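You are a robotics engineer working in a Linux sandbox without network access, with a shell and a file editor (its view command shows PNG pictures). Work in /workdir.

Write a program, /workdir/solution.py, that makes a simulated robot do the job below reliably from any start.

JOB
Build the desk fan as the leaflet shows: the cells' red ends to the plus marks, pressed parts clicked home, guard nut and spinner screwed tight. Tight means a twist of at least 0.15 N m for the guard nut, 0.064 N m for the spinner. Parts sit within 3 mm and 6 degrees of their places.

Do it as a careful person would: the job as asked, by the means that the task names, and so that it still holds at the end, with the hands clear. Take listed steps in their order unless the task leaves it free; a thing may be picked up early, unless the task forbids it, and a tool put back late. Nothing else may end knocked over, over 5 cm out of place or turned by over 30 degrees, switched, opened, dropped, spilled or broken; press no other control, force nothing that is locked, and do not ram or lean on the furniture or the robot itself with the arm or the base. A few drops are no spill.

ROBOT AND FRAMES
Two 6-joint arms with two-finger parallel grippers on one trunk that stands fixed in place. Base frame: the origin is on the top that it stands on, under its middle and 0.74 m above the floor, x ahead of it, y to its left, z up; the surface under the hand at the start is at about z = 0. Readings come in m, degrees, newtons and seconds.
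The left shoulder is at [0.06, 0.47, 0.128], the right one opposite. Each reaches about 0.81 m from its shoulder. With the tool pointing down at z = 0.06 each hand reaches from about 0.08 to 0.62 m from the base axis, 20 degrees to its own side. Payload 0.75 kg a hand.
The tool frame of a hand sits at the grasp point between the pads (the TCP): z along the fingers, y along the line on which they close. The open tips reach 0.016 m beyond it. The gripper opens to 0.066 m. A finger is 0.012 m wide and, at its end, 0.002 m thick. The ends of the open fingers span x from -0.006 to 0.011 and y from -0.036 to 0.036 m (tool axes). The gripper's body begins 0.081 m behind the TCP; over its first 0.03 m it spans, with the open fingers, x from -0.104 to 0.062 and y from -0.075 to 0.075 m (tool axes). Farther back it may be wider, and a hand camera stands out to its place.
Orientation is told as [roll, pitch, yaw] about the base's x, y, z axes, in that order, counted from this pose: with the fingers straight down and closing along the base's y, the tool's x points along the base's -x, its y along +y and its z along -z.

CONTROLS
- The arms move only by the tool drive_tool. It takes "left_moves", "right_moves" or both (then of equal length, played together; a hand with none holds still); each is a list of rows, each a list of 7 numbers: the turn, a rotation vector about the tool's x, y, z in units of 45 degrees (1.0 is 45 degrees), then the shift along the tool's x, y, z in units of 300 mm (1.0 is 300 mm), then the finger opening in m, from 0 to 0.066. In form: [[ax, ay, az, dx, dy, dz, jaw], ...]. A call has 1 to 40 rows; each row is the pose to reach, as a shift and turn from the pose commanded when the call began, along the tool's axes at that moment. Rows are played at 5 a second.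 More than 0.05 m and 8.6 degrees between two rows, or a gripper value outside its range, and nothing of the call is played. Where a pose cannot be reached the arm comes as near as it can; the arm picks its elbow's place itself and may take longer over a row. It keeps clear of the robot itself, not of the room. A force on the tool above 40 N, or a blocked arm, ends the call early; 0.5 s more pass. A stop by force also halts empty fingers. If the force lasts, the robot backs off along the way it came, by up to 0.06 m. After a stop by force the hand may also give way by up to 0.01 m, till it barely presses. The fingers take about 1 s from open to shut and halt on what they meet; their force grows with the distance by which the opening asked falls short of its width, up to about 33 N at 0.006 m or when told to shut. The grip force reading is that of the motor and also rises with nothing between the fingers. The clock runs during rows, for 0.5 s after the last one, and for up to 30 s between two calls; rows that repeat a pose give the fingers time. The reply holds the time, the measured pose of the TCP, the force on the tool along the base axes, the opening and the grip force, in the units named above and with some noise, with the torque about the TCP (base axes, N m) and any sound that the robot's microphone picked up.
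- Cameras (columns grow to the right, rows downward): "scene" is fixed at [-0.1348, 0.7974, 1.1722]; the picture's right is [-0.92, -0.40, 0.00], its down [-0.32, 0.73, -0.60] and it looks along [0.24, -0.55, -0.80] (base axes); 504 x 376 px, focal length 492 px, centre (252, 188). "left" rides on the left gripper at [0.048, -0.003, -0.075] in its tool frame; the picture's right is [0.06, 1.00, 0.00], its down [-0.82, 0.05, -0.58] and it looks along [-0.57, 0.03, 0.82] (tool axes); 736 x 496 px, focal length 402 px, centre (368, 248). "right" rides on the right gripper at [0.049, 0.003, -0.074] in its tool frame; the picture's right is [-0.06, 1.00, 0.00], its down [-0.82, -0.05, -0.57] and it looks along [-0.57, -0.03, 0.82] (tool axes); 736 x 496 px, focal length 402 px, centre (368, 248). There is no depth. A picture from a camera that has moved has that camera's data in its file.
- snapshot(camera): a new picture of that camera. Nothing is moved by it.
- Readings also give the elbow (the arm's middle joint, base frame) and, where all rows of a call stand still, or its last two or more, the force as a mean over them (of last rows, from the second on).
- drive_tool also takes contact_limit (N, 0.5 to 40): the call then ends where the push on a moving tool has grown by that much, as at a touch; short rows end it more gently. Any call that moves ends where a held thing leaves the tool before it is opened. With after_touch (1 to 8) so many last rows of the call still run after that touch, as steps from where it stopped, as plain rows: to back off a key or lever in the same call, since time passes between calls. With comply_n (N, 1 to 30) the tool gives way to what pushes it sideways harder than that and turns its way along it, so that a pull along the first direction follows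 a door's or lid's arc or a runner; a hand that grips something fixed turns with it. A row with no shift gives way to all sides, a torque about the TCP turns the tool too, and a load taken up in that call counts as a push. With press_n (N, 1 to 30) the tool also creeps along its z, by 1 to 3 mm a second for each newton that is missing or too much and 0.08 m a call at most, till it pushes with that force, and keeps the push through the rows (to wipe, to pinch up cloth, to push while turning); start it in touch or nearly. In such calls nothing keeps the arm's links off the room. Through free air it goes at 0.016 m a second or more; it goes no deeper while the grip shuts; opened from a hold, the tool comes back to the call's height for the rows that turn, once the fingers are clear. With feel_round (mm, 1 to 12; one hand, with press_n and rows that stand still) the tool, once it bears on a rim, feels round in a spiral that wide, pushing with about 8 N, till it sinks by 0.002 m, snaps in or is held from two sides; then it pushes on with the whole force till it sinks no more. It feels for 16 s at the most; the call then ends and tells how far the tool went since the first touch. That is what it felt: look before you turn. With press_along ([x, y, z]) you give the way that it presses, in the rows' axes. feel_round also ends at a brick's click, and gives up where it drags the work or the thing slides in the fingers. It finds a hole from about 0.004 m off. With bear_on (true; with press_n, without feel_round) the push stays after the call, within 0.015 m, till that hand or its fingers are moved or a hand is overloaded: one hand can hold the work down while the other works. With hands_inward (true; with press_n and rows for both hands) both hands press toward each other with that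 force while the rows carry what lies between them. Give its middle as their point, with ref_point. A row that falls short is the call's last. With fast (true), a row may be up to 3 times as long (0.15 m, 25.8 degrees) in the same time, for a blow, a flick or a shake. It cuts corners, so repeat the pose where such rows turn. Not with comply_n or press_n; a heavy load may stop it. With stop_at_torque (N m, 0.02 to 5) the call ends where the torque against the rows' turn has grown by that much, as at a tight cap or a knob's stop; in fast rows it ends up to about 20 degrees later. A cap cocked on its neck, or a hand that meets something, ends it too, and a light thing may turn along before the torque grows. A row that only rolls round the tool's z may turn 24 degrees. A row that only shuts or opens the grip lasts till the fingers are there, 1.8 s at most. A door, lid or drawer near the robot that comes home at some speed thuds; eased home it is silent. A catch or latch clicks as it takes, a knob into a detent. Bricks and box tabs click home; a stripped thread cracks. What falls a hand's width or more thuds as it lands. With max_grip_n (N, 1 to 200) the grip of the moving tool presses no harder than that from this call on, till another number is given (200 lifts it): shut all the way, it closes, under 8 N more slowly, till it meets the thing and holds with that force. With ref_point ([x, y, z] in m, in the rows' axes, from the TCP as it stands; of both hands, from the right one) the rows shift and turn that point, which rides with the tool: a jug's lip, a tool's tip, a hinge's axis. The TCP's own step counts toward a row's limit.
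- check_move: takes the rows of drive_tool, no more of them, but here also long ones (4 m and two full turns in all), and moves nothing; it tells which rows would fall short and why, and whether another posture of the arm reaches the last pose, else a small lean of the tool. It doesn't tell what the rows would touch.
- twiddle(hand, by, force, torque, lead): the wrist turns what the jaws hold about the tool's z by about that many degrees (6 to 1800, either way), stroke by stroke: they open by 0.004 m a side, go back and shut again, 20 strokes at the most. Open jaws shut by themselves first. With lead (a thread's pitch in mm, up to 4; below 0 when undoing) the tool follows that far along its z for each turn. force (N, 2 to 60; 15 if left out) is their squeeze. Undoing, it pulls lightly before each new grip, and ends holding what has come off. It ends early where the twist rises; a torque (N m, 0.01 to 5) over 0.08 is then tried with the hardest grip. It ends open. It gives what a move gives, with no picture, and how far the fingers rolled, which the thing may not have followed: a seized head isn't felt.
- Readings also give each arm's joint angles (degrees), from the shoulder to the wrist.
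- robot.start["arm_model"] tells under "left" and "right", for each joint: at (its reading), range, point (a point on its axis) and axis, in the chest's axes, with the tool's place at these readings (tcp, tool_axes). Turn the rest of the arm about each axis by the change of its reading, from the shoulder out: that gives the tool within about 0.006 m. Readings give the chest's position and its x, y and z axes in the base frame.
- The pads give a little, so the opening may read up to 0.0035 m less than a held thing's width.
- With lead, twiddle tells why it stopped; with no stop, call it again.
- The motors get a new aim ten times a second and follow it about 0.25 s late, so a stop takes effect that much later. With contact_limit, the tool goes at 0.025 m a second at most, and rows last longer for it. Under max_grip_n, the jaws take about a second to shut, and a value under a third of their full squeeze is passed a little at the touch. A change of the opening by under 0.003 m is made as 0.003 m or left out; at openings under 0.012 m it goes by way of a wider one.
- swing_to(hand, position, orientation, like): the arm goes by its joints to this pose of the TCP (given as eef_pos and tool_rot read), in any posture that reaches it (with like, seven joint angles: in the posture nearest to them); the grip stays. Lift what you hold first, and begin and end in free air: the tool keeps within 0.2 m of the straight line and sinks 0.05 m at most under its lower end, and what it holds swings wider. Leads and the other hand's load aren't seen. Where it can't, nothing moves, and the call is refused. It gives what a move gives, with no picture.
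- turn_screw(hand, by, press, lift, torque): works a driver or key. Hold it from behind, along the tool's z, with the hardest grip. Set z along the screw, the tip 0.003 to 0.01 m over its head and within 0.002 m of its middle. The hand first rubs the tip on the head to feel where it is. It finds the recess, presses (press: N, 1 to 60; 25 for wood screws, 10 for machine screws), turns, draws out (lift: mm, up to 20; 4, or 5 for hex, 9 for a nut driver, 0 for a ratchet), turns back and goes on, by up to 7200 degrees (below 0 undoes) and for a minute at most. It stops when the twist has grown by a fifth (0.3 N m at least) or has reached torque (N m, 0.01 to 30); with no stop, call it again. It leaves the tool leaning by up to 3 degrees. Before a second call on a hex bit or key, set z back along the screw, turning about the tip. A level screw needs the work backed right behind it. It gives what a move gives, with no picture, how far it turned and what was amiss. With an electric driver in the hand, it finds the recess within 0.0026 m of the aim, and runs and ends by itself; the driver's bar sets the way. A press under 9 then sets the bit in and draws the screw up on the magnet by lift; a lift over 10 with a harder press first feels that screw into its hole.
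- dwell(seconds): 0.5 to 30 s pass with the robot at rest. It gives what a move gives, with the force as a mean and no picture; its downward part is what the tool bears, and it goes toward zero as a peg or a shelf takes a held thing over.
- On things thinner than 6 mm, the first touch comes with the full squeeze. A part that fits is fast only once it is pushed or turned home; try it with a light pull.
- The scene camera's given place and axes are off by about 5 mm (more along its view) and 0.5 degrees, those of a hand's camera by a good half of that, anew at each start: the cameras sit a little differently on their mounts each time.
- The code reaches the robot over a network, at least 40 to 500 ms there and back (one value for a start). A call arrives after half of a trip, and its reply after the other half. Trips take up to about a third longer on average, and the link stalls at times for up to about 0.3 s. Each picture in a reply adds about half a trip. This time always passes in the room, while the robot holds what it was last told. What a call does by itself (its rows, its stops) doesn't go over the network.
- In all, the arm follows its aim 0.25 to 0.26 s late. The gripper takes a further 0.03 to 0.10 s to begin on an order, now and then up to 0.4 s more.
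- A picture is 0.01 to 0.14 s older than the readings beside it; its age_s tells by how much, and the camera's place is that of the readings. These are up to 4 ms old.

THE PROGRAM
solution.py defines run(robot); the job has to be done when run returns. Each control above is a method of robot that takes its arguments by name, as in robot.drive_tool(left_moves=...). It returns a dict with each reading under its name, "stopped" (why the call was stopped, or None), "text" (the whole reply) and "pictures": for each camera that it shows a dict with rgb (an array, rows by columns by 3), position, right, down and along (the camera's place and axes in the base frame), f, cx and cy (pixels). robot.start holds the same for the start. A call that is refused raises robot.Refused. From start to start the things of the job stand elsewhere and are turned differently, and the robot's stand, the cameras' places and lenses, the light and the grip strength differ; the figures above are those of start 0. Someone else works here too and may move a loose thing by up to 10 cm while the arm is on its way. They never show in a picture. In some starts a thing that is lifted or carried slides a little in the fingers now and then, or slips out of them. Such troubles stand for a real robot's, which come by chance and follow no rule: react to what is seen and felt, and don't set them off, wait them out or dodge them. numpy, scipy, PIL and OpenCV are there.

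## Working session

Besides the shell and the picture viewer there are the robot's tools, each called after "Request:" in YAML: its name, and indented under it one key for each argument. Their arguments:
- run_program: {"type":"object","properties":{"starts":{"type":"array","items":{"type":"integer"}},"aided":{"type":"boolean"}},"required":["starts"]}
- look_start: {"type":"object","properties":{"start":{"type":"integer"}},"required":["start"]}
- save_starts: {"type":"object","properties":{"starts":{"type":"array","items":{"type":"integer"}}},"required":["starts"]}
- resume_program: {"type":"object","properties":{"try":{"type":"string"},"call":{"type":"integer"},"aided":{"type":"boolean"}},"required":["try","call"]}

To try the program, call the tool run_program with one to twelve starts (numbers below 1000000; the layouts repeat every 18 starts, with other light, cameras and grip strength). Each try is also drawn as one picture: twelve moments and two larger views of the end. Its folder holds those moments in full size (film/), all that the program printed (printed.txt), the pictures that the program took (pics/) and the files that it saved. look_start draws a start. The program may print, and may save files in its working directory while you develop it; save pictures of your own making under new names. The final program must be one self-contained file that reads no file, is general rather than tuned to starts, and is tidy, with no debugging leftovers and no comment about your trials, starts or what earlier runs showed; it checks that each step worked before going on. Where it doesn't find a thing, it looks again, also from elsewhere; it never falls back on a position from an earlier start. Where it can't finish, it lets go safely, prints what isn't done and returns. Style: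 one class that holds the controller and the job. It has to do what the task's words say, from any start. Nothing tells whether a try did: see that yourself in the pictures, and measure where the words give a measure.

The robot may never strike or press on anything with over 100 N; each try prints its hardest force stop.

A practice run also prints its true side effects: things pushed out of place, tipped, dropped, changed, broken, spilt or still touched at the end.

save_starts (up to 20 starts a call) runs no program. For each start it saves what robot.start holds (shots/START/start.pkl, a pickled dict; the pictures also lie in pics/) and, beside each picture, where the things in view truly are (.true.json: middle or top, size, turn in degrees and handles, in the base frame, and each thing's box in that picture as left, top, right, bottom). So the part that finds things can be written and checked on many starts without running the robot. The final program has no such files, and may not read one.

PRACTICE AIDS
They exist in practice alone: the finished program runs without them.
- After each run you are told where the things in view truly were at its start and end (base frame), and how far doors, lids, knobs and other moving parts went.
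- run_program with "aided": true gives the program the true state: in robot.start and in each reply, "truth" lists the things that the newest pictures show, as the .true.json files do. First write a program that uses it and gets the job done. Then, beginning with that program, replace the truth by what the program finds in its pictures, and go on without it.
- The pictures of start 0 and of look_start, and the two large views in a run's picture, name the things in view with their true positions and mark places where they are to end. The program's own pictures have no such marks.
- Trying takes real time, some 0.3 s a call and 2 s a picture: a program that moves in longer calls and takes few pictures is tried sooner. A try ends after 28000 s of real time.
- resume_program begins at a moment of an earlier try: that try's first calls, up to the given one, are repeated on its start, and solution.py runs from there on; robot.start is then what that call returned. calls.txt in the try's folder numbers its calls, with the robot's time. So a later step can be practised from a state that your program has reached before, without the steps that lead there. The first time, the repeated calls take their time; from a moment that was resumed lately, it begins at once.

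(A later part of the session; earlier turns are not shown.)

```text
104 14 fix [[26, -3, 105, 54], [169, 247, 63, 48], [182, -64, 42, 36], [410, -98, 72, 18], [410, 10, 54, 18], [448, -114, 39, 30], [456, -18, 27, 27], [470, 32, 30, 18], [512, -111, 45, 60], [568, -114, 39, 48]] z [np.float64(0.0), np.float64(0.0)] site [230.  15.] 180 44 0.6
     spinner r0/14 [173.  25.]->[ 140. -180.] | foot l0/14 | cell l10/6 | cell r0/14 | lid l0/9 | knob l0/14 | yoke l0/13 | pod r0/12 | back  l0/14 | nut r0/14 | prope l0/14 | spinn r0/14 | front r0/14 | clip r0/14 | clip r0/14 | cap r0/14 2s
107 17 fix [[278, 206, 54, 78], [280, -64, 42, 36], [579, -120, 33, 33], [584, -34, 36, 18], [585, 32, 24, 21]] z [np.float64(0.0), np.float64(0.0)] site [240.   5.] 180 34 0.6
     lid r0/9 [167.  66.]->[ 180. -120.] | foot l0/14 | cell l0/14 | cell l0/14 | lid r0/9 | knob l0/14 | yoke l0/14 | pod r0/12 | back  l0/14 | nut r10/8 | prope l0/13 | spinn r0/14 | front r0/13 | clip r0/14 | clip r0/14 | cap r0/14 2s
111 3 fix [[26, 0, 111, 54], [126, -440, 132, 81], [290, 207, 57, 78], [280, -68, 42, 36], [584, -80, 30, 24]] z [np.float64(0.0), np.float64(0.0)] site [240.   5.] 180 35 0.7
     spinner r0/14 [174. -54.]->[ 140. -100.] | foot l0/14 | cell l0/14 | cell r10/11 | lid l0/9 | knob l0/14 | yoke r0/13 | pod l0/13 | back  l0/13 | nut r0/14 | prope l0/14 | spinn r0/13 | front r0/14 | clip r0/14 | clip r0/14 | cap r0/14 2s
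114 6 fix [[21, -2, 96, 45], [219, 156, 51, 75], [222, -111, 39, 33], [244, 534, 15, 18]] z [np.float64(0.0), np.float64(0.0)] site [270.   5.] 180 36 0.3
     foot r0/14 | cell l20/5 | cell l0/13 | lid l0/9 | knob l0/14 | yoke r0/13 | pod r0/12 | back  l0/14 | nut r0/14 | prope l0/14 | spinn r0/14 | front r0/14 | clip r0/14 | clip r10/11 | cap r0/14 1s
101 11 fix [[24, 3, 99, 51], [326, 154, 54, 78], [326, -114, 45, 36], [360, 531, 15, 15], [390, -518, 24, 27], [492, 554, 12, 27]] z [np.float64(0.0), np.float64(0.0)] site [230. -10.] 0 41 0.4
     foot l0/9 | cell l0/13 | cell r20/9 | lid l0/9 | knob l0/14 | yoke r0/13 | pod r0/12 | back  l0/13 | nut r0/14 | prope l0/14 | spinn r0/14 | front r0/14 | clip r0/14 | clip r0/14 | cap r0/14 1s
103 13 fix [[24, -3, 105, 51], [330, 150, 57, 75], [328, -117, 45, 36], [369, 525, 15, 15], [504, 550, 18, 51]] z [np.float64(0.0), np.float64(0.0)] site [240.   5.] 180 36 0.6
     cell l0/14 [201.  -7.]->[160. -80.] | foot l10/11 | cell l0/14 | cell l0/14 | lid l0/9 | knob l0/14 | yoke r0/13 | pod r0/13 | back  l0/14 | nut r0/13 | prope l0/14 | spinn r0/14 | front r0/13 | clip r0/14 | clip r0/14 | cap r0/14 2s
106 16 fix [[21, 3, 105, 45], [321, 154, 54, 75], [321, -114, 45, 39], [484, 554, 12, 24]] z [np.float64(0.0), np.float64(0.0)] site [220.  -5.] 180 37 0.4
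     lid r0/9 [176.  -7.]->[ 380. -340.] | foot r20/9 | cell l0/13 | cell l0/14 | lid r0/9 | knob r0/14 | yoke r0/14 | pod r0/12 | back  l0/13 | nut r0/14 | prope l0/14 | spinn r0/14 | front r0/14 | clip r0/14 | clip r0/14 | cap r0/12 1s
108 0 fix [[22, -3, 123, 48], [279, 201, 57, 81], [274, -68, 42, 36], [574, 15, 39, 36]] z [np.float64(0.0), np.float64(0.0)] site [280.   5.] 180 33 0.5
     foot l0/14 | cell l0/13 | cell l0/14 | lid l0/9 | knob l0/14 | yoke l0/14 | pod r0/13 | back  l0/13 | nut r0/14 | prope l0/14 | spinn r0/14 | front r0/14 | clip r0/14 | clip l10/10 | cap r0/14 1s
113 5 fix [[27, 0, 105, 57], [284, 206, 54, 78], [284, -63, 45, 36], [574, -19, 69, 57], [555, 75, 21, 27]] z [np.float64(0.0), np.float64(0.0)] site [240.   5.] 180 36 0.4
     yoke l0/13 [325.  72.]->[200. -80.] | foot l0/13 | cell l0/13 | cell l0/13 | lid l0/9 | knob l0/14 | yoke r0/13 | pod r0/13 | back  l0/13 | nut r10/11 | prope l0/14 | spinn r0/14 | front r0/14 | clip r0/14 | clip r0/14 | cap r0/14 1s
115 7 fix [[28, -6, 105, 60], [284, -64, 42, 36], [298, 204, 51, 42]] z [np.float64(4.0), np.float64(0.0)] site [260.   5.] 180 37 0.3
     cap r0/14 [221.  12.]->[140. -80.] | knob l0/14 [225. 119.]->[200. 160.] | foot l0/14 | cell l0/14 | cell l0/14 | lid l0/9 | knob l0/14 | yoke r0/13 | pod r0/12 | back  l0/13 | nut r0/14 | prope l0/14 | spinn r0/14 | front r0/14 | clip r0/14 | clip r10/11 | cap l0/14 2s
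```

```bash
cd /workdir; ls src dev; wc -l src/*.py
```

```text
dev:
aided.py
build.sh
bundle.pkl
bundle.py
calib.pkl
colstat.py
cover.py
crop.py
det.py
det2.py
det3.py
det4.py
devkit.py
e1.py
e2.py
e3.py
e4.py
e5.py
footposes.pkl
lay.py
m1.png
m2.png
models.py
mont.py
nv.py
pfit.py
plan.py
probe_lib.py
seg.py
show.py
t1.py
t10.py
t11.py
t12.py
t13.py
t2.py
t3.py
t4.py
t5.py
t6.py
t7.py
t8.py
t9.py
vis.py

src:
10_geometry.py
20_solids.py
30_parts.py
40_vision.py
45_search.py
50_arm.py
60_builder.py
70_job.py
80_run.py
  117 src/10_geometry.py
  144 src/20_solids.py
  216 src/30_parts.py
  228 src/40_vision.py
  196 src/45_search.py
  176 src/50_arm.py
  451 src/60_builder.py
  438 src/70_job.py
    2 src/80_run.py
 1968 total
```

```bash
cd /workdir; cat src/10_geometry.py src/20_solids.py src/30_parts.py
```

```text
"""Builds the desk fan with two arms, guided by the hand cameras.

Lengths are in mm and angles in degrees, unless a name says otherwise. A pose is a 4 x 4 matrix.
"""
from contextlib import suppress
from itertools import chain, permutations, product
from types import SimpleNamespace

import cv2
import numpy as np
from scipy.spatial import ConvexHull
from scipy.spatial.transform import Rotation

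# ---------------------------------------------------------------- poses

UP = np.array([0.0, 0.0, 1.0])


def pose(rot=None, at=(0, 0, 0)):
    out = np.eye(4)
    if rot is not None:
        out[:3, :3] = rot
    out[:3, 3] = at
    return out


def shift(x=0.0, y=0.0, z=0.0):
    return pose(at=(x, y, z))


def spin(vector):
    """The turn given by a rotation vector."""
    return pose(cv2.Rodrigues(np.radians(np.asarray(vector, float)))[0])


def rot_x(angle):
    return spin((angle, 0, 0))


def rot_y(angle):
    return spin((0, angle, 0))


def rot_z(angle):
    return spin((0, 0, angle))


def inverse(t):
    return pose(t[:3, :3].T, -t[:3, :3].T @ t[:3, 3])


def carry(t, points):
    return np.asarray(points, float) @ t[:3, :3].T + t[:3, 3]


def turn_of(t):
    axis = np.array([t[2, 1] - t[1, 2], t[0, 2] - t[2, 0], t[1, 0] - t[0, 1]]) / 2
    cosine = (t[0, 0] + t[1, 1] + t[2, 2] - 1) / 2
    if cosine < -0.99:
        return np.degrees(Rotation.from_matrix(t[:3, :3]).as_rotvec())
    return np.degrees(axis / np.sinc(np.arctan2(norm(axis), cosine) / np.pi))


def twist_of(t):
    """A pose as six numbers: its shift and its rotation vector."""
    return np.concatenate([t[:3, 3], turn_of(t)])


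def from_twist(six):
    return pose(spin(six[3:])[:3, :3], six[:3])


def yaw_of(t):
    return np.degrees(np.arctan2(t[1, 0] - t[0, 1], t[0, 0] + t[1, 1]))


def bearing(vector):
    return np.degrees(np.arctan2(vector[1], vector[0]))


def tilt_of(t):
    return np.degrees(np.arccos(np.clip(t[2, 2], -1, 1)))


def adjoint(t):
    """Carries a small twist from the frame t to the frame in which t is given."""
    out, (x, y, z) = np.zeros((6, 6)), np.radians(t[:3, 3])
    out[:3, :3] = out[3:, 3:] = t[:3, :3]
    out[:3, 3:] = np.array([[0, -z, y], [z, 0, -x], [-y, x, 0]]) @ t[:3, :3]
    return out


def upright(t, z=0.0):
    return shift(*t[:2, 3], z) @ rot_z(yaw_of(t))


def raised(t, height):
    return shift(z=height) @ t


def wrap(angle, period=360.0):
    return (angle + period / 2) % period - period / 2


def unit(vectors):
    vectors = np.asarray(vectors, float)
    return vectors / np.maximum(np.linalg.norm(vectors, axis=-1, keepdims=True), 1e-9)


def ramp(value, zero, one):
    return np.clip((value - zero) / (one - zero), 0, 1)


def norm(vector):
    return float(np.linalg.norm(vector))


# ---------------------------------------------------------------- solids
# A shape holds what a camera can see of a thing (edge samples, limbs of round faces) and what
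# hides other things (convex hulls, tubes). An edge sample is a row of: point, tangent, the normals
# of the two faces that meet there, 1 if it shows as a crease, and the colour.

ANY, PALE, DARK, BLUE, RED, TEAL, ORANGE, MAT = range(8)
SAMPLE_STEP = 1.0


def shape(*pieces, edges=(), limbs=(), hulls=(), tubes=()):
    def stack(own, name, width):
        return np.vstack([np.reshape(own, (-1, width))] + [getattr(p, name) for p in pieces])
    edges = stack(edges, "edges", 14)
    middle = (edges[:, :3].min(0) + edges[:, :3].max(0)) / 2 if len(edges) else np.zeros(3)
    return SimpleNamespace(edges=edges, limbs=stack(limbs, "limbs", 7), tubes=stack(tubes, "tubes", 6),
                           hulls=list(hulls) + [h for p in pieces for h in p.hulls], middle=middle,
                           size=np.linalg.norm(edges[:, :3] - middle, axis=1).max(initial=0))


def placed(piece, t):
    """The piece at another pose. Round faces and tubes only stand a pose that keeps z."""
    edges, limbs, tubes = piece.edges.copy(), piece.limbs.copy(), piece.tubes.copy()
    edges[:, :3] = carry(t, edges[:, :3])
    edges[:, 3:12] = (edges[:, 3:12].reshape(-1, 3) @ t[:3, :3].T).reshape(-1, 9)
    for rows, heights in ((limbs, [3, 5]), (tubes, [4, 5])):
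        rows[:, :2] = rows[:, :2] @ t[:2, :2].T + t[:2, 3]
        rows[:, heights] += t[2, 3]
    return shape(edges=edges, limbs=limbs, tubes=tubes, hulls=[h @ inverse(t) for h in piece.hulls])


def repeated(piece, count):
    return shape(*[placed(piece, rot_z(360 * k / count)) for k in range(count)])


def line(start, end, normal_a=UP, normal_b=UP, colour=PALE, crease=True):
    start, end = np.array(start, float), np.array(end, float)
    count = max(1, int(norm(end - start) / SAMPLE_STEP))
    along = (np.arange(count)[:, None] + 0.5) / count
    rest = np.r_[unit(end - start), unit(normal_a), unit(normal_b), crease, colour]
    return shape(edges=np.c_[start + along * (end - start), np.tile(rest, (count, 1))])


def rectangle(x0, x1, y0, y1, z):
    return [(x0, y0, z), (x1, y0, z), (x1, y1, z), (x0, y1, z)]


def outline(corners, colour=ANY):
    """The border of a flat mark that faces up."""
    return shape(*[line(a, b, colour=colour) for a, b in zip(corners, corners[1:] + corners[:1])])


def opening(x0, x1, y0, y1, z, slope=90.0, above=0.0):
    """The rim of a rectangular hole whose walls fall at `slope` below it and at `above` over it."""
    corners = np.array(rectangle(x0, x1, y0, y1, z), float)
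    sides = []
    for a, b in zip(corners, np.roll(corners, -1, 0)):
        inward = np.cross(UP, unit(b - a))
        upper, lower = (UP * np.cos(s) + inward * np.sin(s) for s in np.radians([above, slope]))
        sides.append(line(a, b, upper, lower))
    return shape(*sides)


def solid(points, colour=PALE, seen=True, hides=True):
    """The convex hull of the points."""
    hull = ConvexHull(np.array(points, float))
    sides = []
    for face, (corners, others) in enumerate(zip(hull.simplices, hull.neighbors)):
        for k, other in enumerate(others):
            a, b = hull.equations[face, :3], hull.equations[other, :3]
            if seen and other > face and a @ b < 0.9999:
                sides.append(line(*hull.points[np.delete(corners, k)], a, b, colour, a @ b < 0.88))
    planes = np.unique(np.round(hull.equations, 4), axis=0)
    return shape(*sides, hulls=[planes] if hides else [])


def box(x0, x1, y0, y1, z0, z1, **look):
    return solid(rectangle(x0, x1, y0, y1, z0) + rectangle(x0, x1, y0, y1, z1), **look)


def lathe(profile, colour=PALE, hides=True):
    """A body of revolution about z. The (radius, z) profile runs up its outside."""
    profile = np.array(profile, float)
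    steps = unit(np.diff(profile, axis=0))
    normals = np.c_[steps[:, 1], -steps[:, 0]]
    rings, limbs, tubes = [], [], []
    for (radius, z), a, b in zip(profile[1:-1], normals[:-1], normals[1:]):
        angle = np.linspace(0, 2 * np.pi, max(8, int(2 * np.pi * radius / SAMPLE_STEP)), endpoint=False)
        c, s, one = np.cos(angle), np.sin(angle), np.ones_like(angle)
        rings.append(np.c_[radius * c, radius * s, z * one, -s, c, 0 * one, a[0] * c, a[0] * s, a[1] * one,
                           b[0] * c, b[0] * s, b[1] * one, (a @ b < 0.88) * one, colour * one])
    bore = profile[:, 0].min()
    for low, high, normal in zip(profile[:-1], profile[1:], normals):
        if normal[0] > 0.3:
            limbs.append([0, 0, *low, *high, colour])
            if hides:
                tubes.append([0, 0, bore, min(low[0], high[0]), low[1], high[1]])
    return shape(edges=np.vstack(rings), limbs=limbs, tubes=tubes)


def limb_samples(limbs, eye):
    """Edge samples along the lines where the round faces turn away from the eye."""
    rows = [np.zeros((0, 14))]
    for x, y, r0, z0, r1, z1, colour in limbs:
        length = np.hypot(r1 - r0, z1 - z0)
        outward, upward = (z1 - z0) / length, (r0 - r1) / length
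        cosine = (r0 - upward * (eye[2] - z0) / outward) / max(np.hypot(eye[0] - x, eye[1] - y), 1e-6)
        if abs(cosine) >= 1 or length < SAMPLE_STEP:
            continue
        along = ((np.arange(int(length / SAMPLE_STEP)) + 0.5) / int(length / SAMPLE_STEP))[:, None]
        for sign in (-1, 1):
            angle = np.arctan2(eye[1] - y, eye[0] - x) + sign * np.arccos(cosine)
            radial = np.array([np.cos(angle), np.sin(angle), 0])
            low, high = (x, y, z0) + r0 * radial, (x, y, z1) + r1 * radial
            normal, toward = outward * radial + upward * UP, 0.01 * unit(eye - low)
            rest = np.r_[unit(high - low), normal + toward, normal - toward, 0, colour]
            rows.append(np.c_[low + along * (high - low), np.tile(rest, (len(along), 1))])
    return np.vstack(rows)


def hidden(piece, points, eye, grow=-0.15):
    """Which of the points the piece, grown by a margin, hides from the eye."""
    rays = eye - points
    covered = np.zeros(len(points), bool)
    toward = eye - piece.middle
    if not len(points) or toward @ toward - (unit(rays) @ toward).max() ** 2 > (piece.size + 5) ** 2:
        return covered
    for planes in piece.hulls:
        start = planes[:, :3] @ points.T + planes[:, 3:] - grow
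        rate = planes[:, :3] @ rays.T
        cross = -start / np.where(np.abs(rate) < 1e-9, 1e-9, rate)
        enter = np.where(rate <= -1e-9, cross, 0).max(0)
        leave = np.where(rate > -1e-9, cross, 1).min(0)
        covered |= np.maximum(enter, 0) < np.minimum(leave, 1)
    rise = np.where(np.abs(rays[:, 2]) < 1e-9, 1e-9, rays[:, 2])
    flat = np.maximum((rays[:, :2] ** 2).sum(1), 1e-9)
    for x, y, inner, outer, z0, z1 in piece.tubes:
        ends = np.clip(np.sort([(z0 - grow - points[:, 2]) / rise, (z1 + grow - points[:, 2]) / rise], 0), 0, 1)
        start = points[:, :2] - (x, y)
        nearest = np.clip(-(start * rays[:, :2]).sum(1) / flat, *ends)
        first, last, least = (np.hypot(*(start + t[:, None] * rays[:, :2]).T) for t in (*ends, nearest))
        covered |= (ends[0] < ends[1]) & (least < outer + grow) & (np.maximum(first, last) > inner - grow)
    return covered


# ---------------------------------------------------------------- the kit
# Each part's frame has its origin under its middle and z up, as it stands on the mat and in the fan.

def rounded(half_x, half_y, corner, z):
    return [(sx * (half_x - corner + corner * np.cos(a)), sy * (half_y - corner + corner * np.sin(a)), z)
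            for sx in (1, -1) for sy in (1, -1) for a in np.linspace(0, np.pi / 2, 6)]


def trimmed(piece, keep):
    """The piece with only those edge samples for which keep(x, y, z) holds."""
    piece.edges = piece.edges[keep(*piece.edges[:, :3].T)]
    return piece


def post(*steps, colour=PALE, base=0.0):
    """Round steps of (radius, top), one upon the other."""
    profile = [(0, base)]
    for radius, top in steps:
        profile += [(radius, profile[-1][1]), (radius, top)]
    return lathe(profile + [(0, profile[-1][1])], colour)


def ring(inner, outer, z0, z1, colour=PALE):
    return lathe([(inner, z0 + 1), (inner, z0), (outer, z0), (outer, z1), (inner, z1), (inner, z0 + 1)], colour)


def puck(radius, height, chamfer, colour):
    return lathe([(0, 0), (radius, 0), (radius, height - chamfer), (radius - chamfer, height), (0, height)], colour)


def foot_shape():
    top = 19.6
    plate = solid(rounded(62.0, 68.0, 10.3, 2.2) + rounded(62.0, 68.0, 10.3, top), hides=False)
    walls = [box(*b, 2, top, seen=False) for b in
             ((-62, -37.8, -58, 58), (37.8, 62, -58, 58), (-52, 52, -68, -57.3), (-52, 52, -2.6, 68))]
    marks = [outline(rectangle(x0, x1, y - half, y + half, 8.7))
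             for y in (-43.4, -16.4) for x0, x1, half in ((2.6, 21.3, 6.9), (-18.0, -6.9, 1.1))]
    socket = shape(box(-16.2, 16.2, -12.2, 12.2, top, 33.5, hides=False), opening(-11.2, 11.2, -7.2, 7.2, 32.0, 90, 50),
                   repeated(shape(box(11.2, 16.2, -12.2, 12.2, top, 33, seen=False),
                                  box(-16.2, 16.2, 7.2, 12.2, top, 33, seen=False)), 2))
    return shape(plate, *walls, opening(-37.8, 37.8, -57.3, -2.6, top), *marks, placed(socket, shift(0, 33.0)),
                 placed(post((2.8, 28.7), base=top, colour=ANY), shift(48.0, 54.0)))


def cell_shape():
    def barrel(x0, x1, colour):
        angles = np.linspace(0, 2 * np.pi, 28, endpoint=False)
        return solid([(x, 9.0 * np.cos(a), 9.0 + 9.0 * np.sin(a)) for x in (x0, x1) for a in angles], colour)
    band = 23.4
    red = barrel(band, 31.4, RED)
    red.edges[red.edges[:, 0] < band + 1e-3, 13] = ANY
    return shape(trimmed(barrel(-31.8, band, BLUE), lambda x, y, z: x < band - 1e-3), red)


def lid_shape():
    return box(-39.7, 39.7, -29.3, 29.3, 4.6, 18.0)


def yoke_shape():
    low, high, fork = 14.8, 21.3, 45.7
    prongs = [trimmed(box(26.9, 34.9, *sorted((4.2 * s, 10.9 * s)), fork, 58.6), lambda x, y, z: z > fork + 1e-3)
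              for s in (1, -1)]
    arm = trimmed(box(26.9, 34.9, -10.9, 10.9, high, fork),
                  lambda x, y, z: ((z < fork - 1e-3) | (np.abs(y) < 4)) & ((z > high + 1e-3) | (x < 28)))
    bar = trimmed(box(-34.9, 34.9, -10.9, 10.9, low, high), lambda x, y, z: (z < high - 1e-3) | (np.abs(x) < 26))
    return shape(box(-11.2, 11.2, -6.7, 6.7, 0, low), bar, repeated(shape(arm, *prongs), 2))


def pod_shape():
    return shape(lathe([(0, 0), (22.3, 0), (25.9, 8.5), (25.9, 43.5), (24.9, 44.4), (0, 44.4)]),
                 repeated(box(25, 36.9, -4.0, 4.0, 19.4, 28.5), 2), box(-11.0, 11.0, -14.0, 14.0, 44.4, 46.3),
                 post((10.8, 58.3), base=46.3), post((2.5, 87.4), base=58.3, colour=ANY))


def back_guard_shape():
    ear = shape(trimmed(box(65, 84.7, -8.9, 8.9, 27.0, 31.7), lambda x, y, z: x > 66),
                placed(post((3.5, 35.2), (2.5, 43.7), base=31.7), shift(76.9)))
    return shape(ring(62.7, 66.0, 15.6, 31.7), lathe([(15, 0), (26.7, 0), (26.7, 2.7), (15, 2.7)]),
                 opening(-11.2, 11.2, -14.2, 14.2, 2.7), repeated(ear, 2))


def front_guard_shape():
    return shape(ring(62.9, 66.1, 0, 12.0), post((19.0, 35.3), (4.7, 40.6), base=23.9),
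                 repeated(placed(ring(3.7, 8.6, 0, 4.0), shift(77.0)), 2))


def propeller_hub():
    return lathe([(2.5, 19), (2.5, 0), (14.0, 0), (14.0, 19.7), (2.5, 19.7), (2.5, 19)], TEAL)


def propeller_shape():
    corners = np.array([(10.3, 10.1, 1.1), (29.2, 39.0, 0.9), (20.9, 50.4, 3.8), (9.0, 55.1, 6.3), (-4.0, 55.7, 8.4),
                        (-16.8, 53.2, 10.1), (-28.0, 46.8, 11.1), (-34.6, 34.6, 12.0), (-29.1, 34.5, 11.8),
                        (-20.0, 29.1, 11.9), (-13.5, 21.8, 11.8), (-6.9, 11.8, 11.9)])
    blade = [line(a, b, *(unit(np.cross(b - a, UP)) / 50 + s * UP for s in (1, -1)), TEAL)
             for a, b in zip(corners, corners[1:])]
    return shape(propeller_hub(), repeated(shape(*blade), 3))


def knob_shape():
    return puck(11.0, 13.8, 1.2, DARK)


def nut_shape():
    return lathe([(11.4, 1), (11.4, 0), (19.1, 0), (19.1, 11.0), (12.3, 11.0), (11.4, 9.7), (11.4, 1)])


def spinner_shape():
    return puck(11.1, 16.3, 1.3, PALE)


def clip_shape():
    return puck(7.5, 14.0, 1.2, ORANGE)


def cap_shape():
    return puck(19.1, 10.2, 1.2, TEAL)


def block(half_x, half_y, top, corner=0.0, at=(0, 0)):
    """A bound of something, for keeping clear of it: an upright prism with round corners."""
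    return [*at, half_x, half_y, corner, top]


def disc(radius, top, at=(0, 0)):
    return block(radius, radius, top, radius, at)


def distances(blocks, t, points):
    """How far each point is from the nearest of the blocks, which stand at the pose t."""
    local = carry(inverse(t), points)[:, None]
    beyond = np.abs(local[..., :2] - blocks[:, :2]) - blocks[:, 2:4] + blocks[:, 4:5]
    flat = np.linalg.norm(np.maximum(beyond, 0), axis=2) + np.minimum(beyond.max(2), 0) - blocks[:, 4]
    beyond = np.stack([flat, local[..., 2] - blocks[:, 5]], -1)
    return (np.linalg.norm(np.maximum(beyond, 0), axis=2) + np.minimum(beyond.max(2), 0)).min(1)


def rim_points(blocks, step=12.0):
    """Points round the outline of the blocks, at their base."""
    points = []
    for x, y, half_x, half_y, corner, _ in blocks:
        angles = np.linspace(0, 2 * np.pi, 4 * int(np.ceil(max(half_x, half_y) * 1.6 / step)), endpoint=False)
        outward = np.c_[np.cos(angles), np.sin(angles)]
        square = np.clip(outward * 1.42, -1, 1) * (half_x - corner, half_y - corner)
        points.append(np.c_[(x, y) + square + corner * outward, 0 * angles])
    return np.vstack(points)


def grips(width, z, yaws=(0, 180), at=(0, 0), cost=0.0):
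    """Ways to hold a part: how wide it is there, and where the middle of the finger tips lies."""
    return [SimpleNamespace(width=width, tips=shift(*at, z) @ rot_z(yaw) @ DOWN, cost=cost) for yaw in yaws]


def kind(piece, colour, blocks, period, holds, seats=(), entry=0.0, top=None, parent="foot", probes=(),
         clicks=False, thread=None, stall=5.0, opening=12.0):
    """What is known of a kind of part.

    period: the turn after which it looks the same (0 if round); seats: its poses in the foot's frame;
    entry: how far over its seat it first meets the fan; stall: how far over it a light push may leave it;
    top: the gap and the height of fingers that press on it; probes: telling places and their colours;
    thread: its pitch and the twist in N m that it is tightened to; opening: how far the fingers open to leave it."""
    blocks = np.array(blocks, float)
    radius = (np.hypot(*(np.abs(blocks[:, :2]) + blocks[:, 2:4] - blocks[:, 4:5]).T) + blocks[:, 4]).max()
    return SimpleNamespace(shape=piece, built=piece, colour=colour, blocks=blocks, period=period, grips=holds,
                           seats=seats, entry=entry, top=top, parent=parent, probes=probes, clicks=clicks, thread=thread,
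                           stall=stall, opening=opening, turns=range(0, 360, period or 20), count=max(len(seats), 1),
                           height=blocks[:, 5].max(), radius=radius, core=blocks[0, 2:4].min(), rim=rim_points(blocks))


def on_axis(z, x=0.0):
    return shift(x, 33, z)


DOWN = np.diag([-1.0, 1.0, -1.0, 1.0])
TIPS = shift(3, 0, 17)
ALL_ROUND = range(0, 360, 20)
CRADLE = 4.0
KIT = {
    "foot": kind(foot_shape(), PALE, [block(62, 68, 20, 10), block(17, 13, 34, at=(0, 33)), disc(4, 30, (48, 54))], 360,
                 grips(24.4, 23, at=(0, 33)), probes=[((6, -47.5, 8.7), RED), ((18, -12.3, 8.7), RED)]),
    "cell": kind(cell_shape(), BLUE, [block(33, 9.2, 18)], 360, grips(18.2, 7),
                 [shift(0, -43.45, 9), shift(0, -16.45, 9)], 10, (7, 17.2), clicks=True, stall=6.5, opening=5,
                 probes=[((27.5, 0, 16), RED), ((-24, 0, 16), BLUE)]),
    "lid": kind(lid_shape(), PALE, [block(40, 29.5, 19)], 180, grips(59, 10),
                [shift(0, -30, 15)], 7, (20, 18), clicks=True, probes=[((0, 0, 18), PALE)]),
    "knob": kind(knob_shape(), DARK, [disc(11, 14)], 0, grips(22, 6, ALL_ROUND),
                 [shift(48, 54, 22)], 10, (4, 13.8), clicks=True, probes=[((0, 4, 14), DARK)]),
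    "yoke": kind(yoke_shape(), PALE, [block(35, 11, 59)], 180, grips(21.6, 15),
                 [on_axis(21)], 16, (4, 21.3), clicks=True, stall=7),
    "pod": kind(pod_shape(), PALE, [disc(26, 45), block(37, 4, 27), disc(11, 88)], 180,
                grips(52, 28) + grips(52, 28, (30, 150, 210, 330), cost=4),
                [on_axis(48.3)], 15, (38, 44.4), "yoke", clicks=True, stall=7),
    "back guard": kind(back_guard_shape(), PALE, [disc(66, 32), block(85, 9, 45)], 180,
                       grips(3.2, 20, at=(0, 64.4)) + grips(3.2, 20, at=(0, -64.4)),
                       [on_axis(92.5)], 15, (38, 2.7), "pod", stall=3.5, probes=[((0, 0, 1), MAT)]),
    "nut": kind(nut_shape(), PALE, [disc(19, 11)], 0, grips(38, 4, ALL_ROUND),
                [on_axis(95.3)], 14, (28, 11), "pod", thread=(1.25, 0.2), stall=10, opening=10),
    "propeller": kind(propeller_shape(), TEAL, [disc(16, 20), disc(57, 13)], 120, grips(28, 12.5, range(52, 360, 60)),
                      [on_axis(109)], 28, (16, 19.7), "pod", stall=3.5),
    "spinner": kind(spinner_shape(), PALE, [disc(11, 16)], 0, grips(22, 6, ALL_ROUND),
                    [on_axis(128.8)], 9, (4, 16.3), "pod", thread=(0.84, 0.13), stall=7, opening=10,
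                    probes=[((0, 0, 16), PALE)]),
    "front guard": kind(front_guard_shape(), PALE, [disc(66, 30), disc(19, 42), block(86, 9, 5)], 180,
                        grips(37.8, 30) + grips(37.8, 30, (20, 160, 200, 340), cost=2),
                        [on_axis(124.2)], 14, (20, 35.3), "back guard", stall=2.5, probes=[((0, 10, 35), PALE)]),
    "clip": kind(clip_shape(), ORANGE, [disc(7.5, 14)], 0, grips(15, 6, ALL_ROUND),
                 [on_axis(129.6, 77), on_axis(129.6, -77)], 9, (0, 14), "back guard", clicks=True, stall=4.5),
    "cap": kind(cap_shape(), TEAL, [disc(19, 10)], 0, grips(38, 3.5, ALL_ROUND),
                [on_axis(160)], 7, (10, 10.2), "front guard", clicks=True, probes=[((0, 0, 10), TEAL)]),
}
for kind_name, kind_of_part in KIT.items():
    kind_of_part.name = kind_name
# Once on its shaft the propeller may turn, so only its hub is looked for, and its blades may hide anything.
KIT["propeller"].built = shape(propeller_hub(), tubes=[(0, 0, 14, 56, 1, 12)])
```

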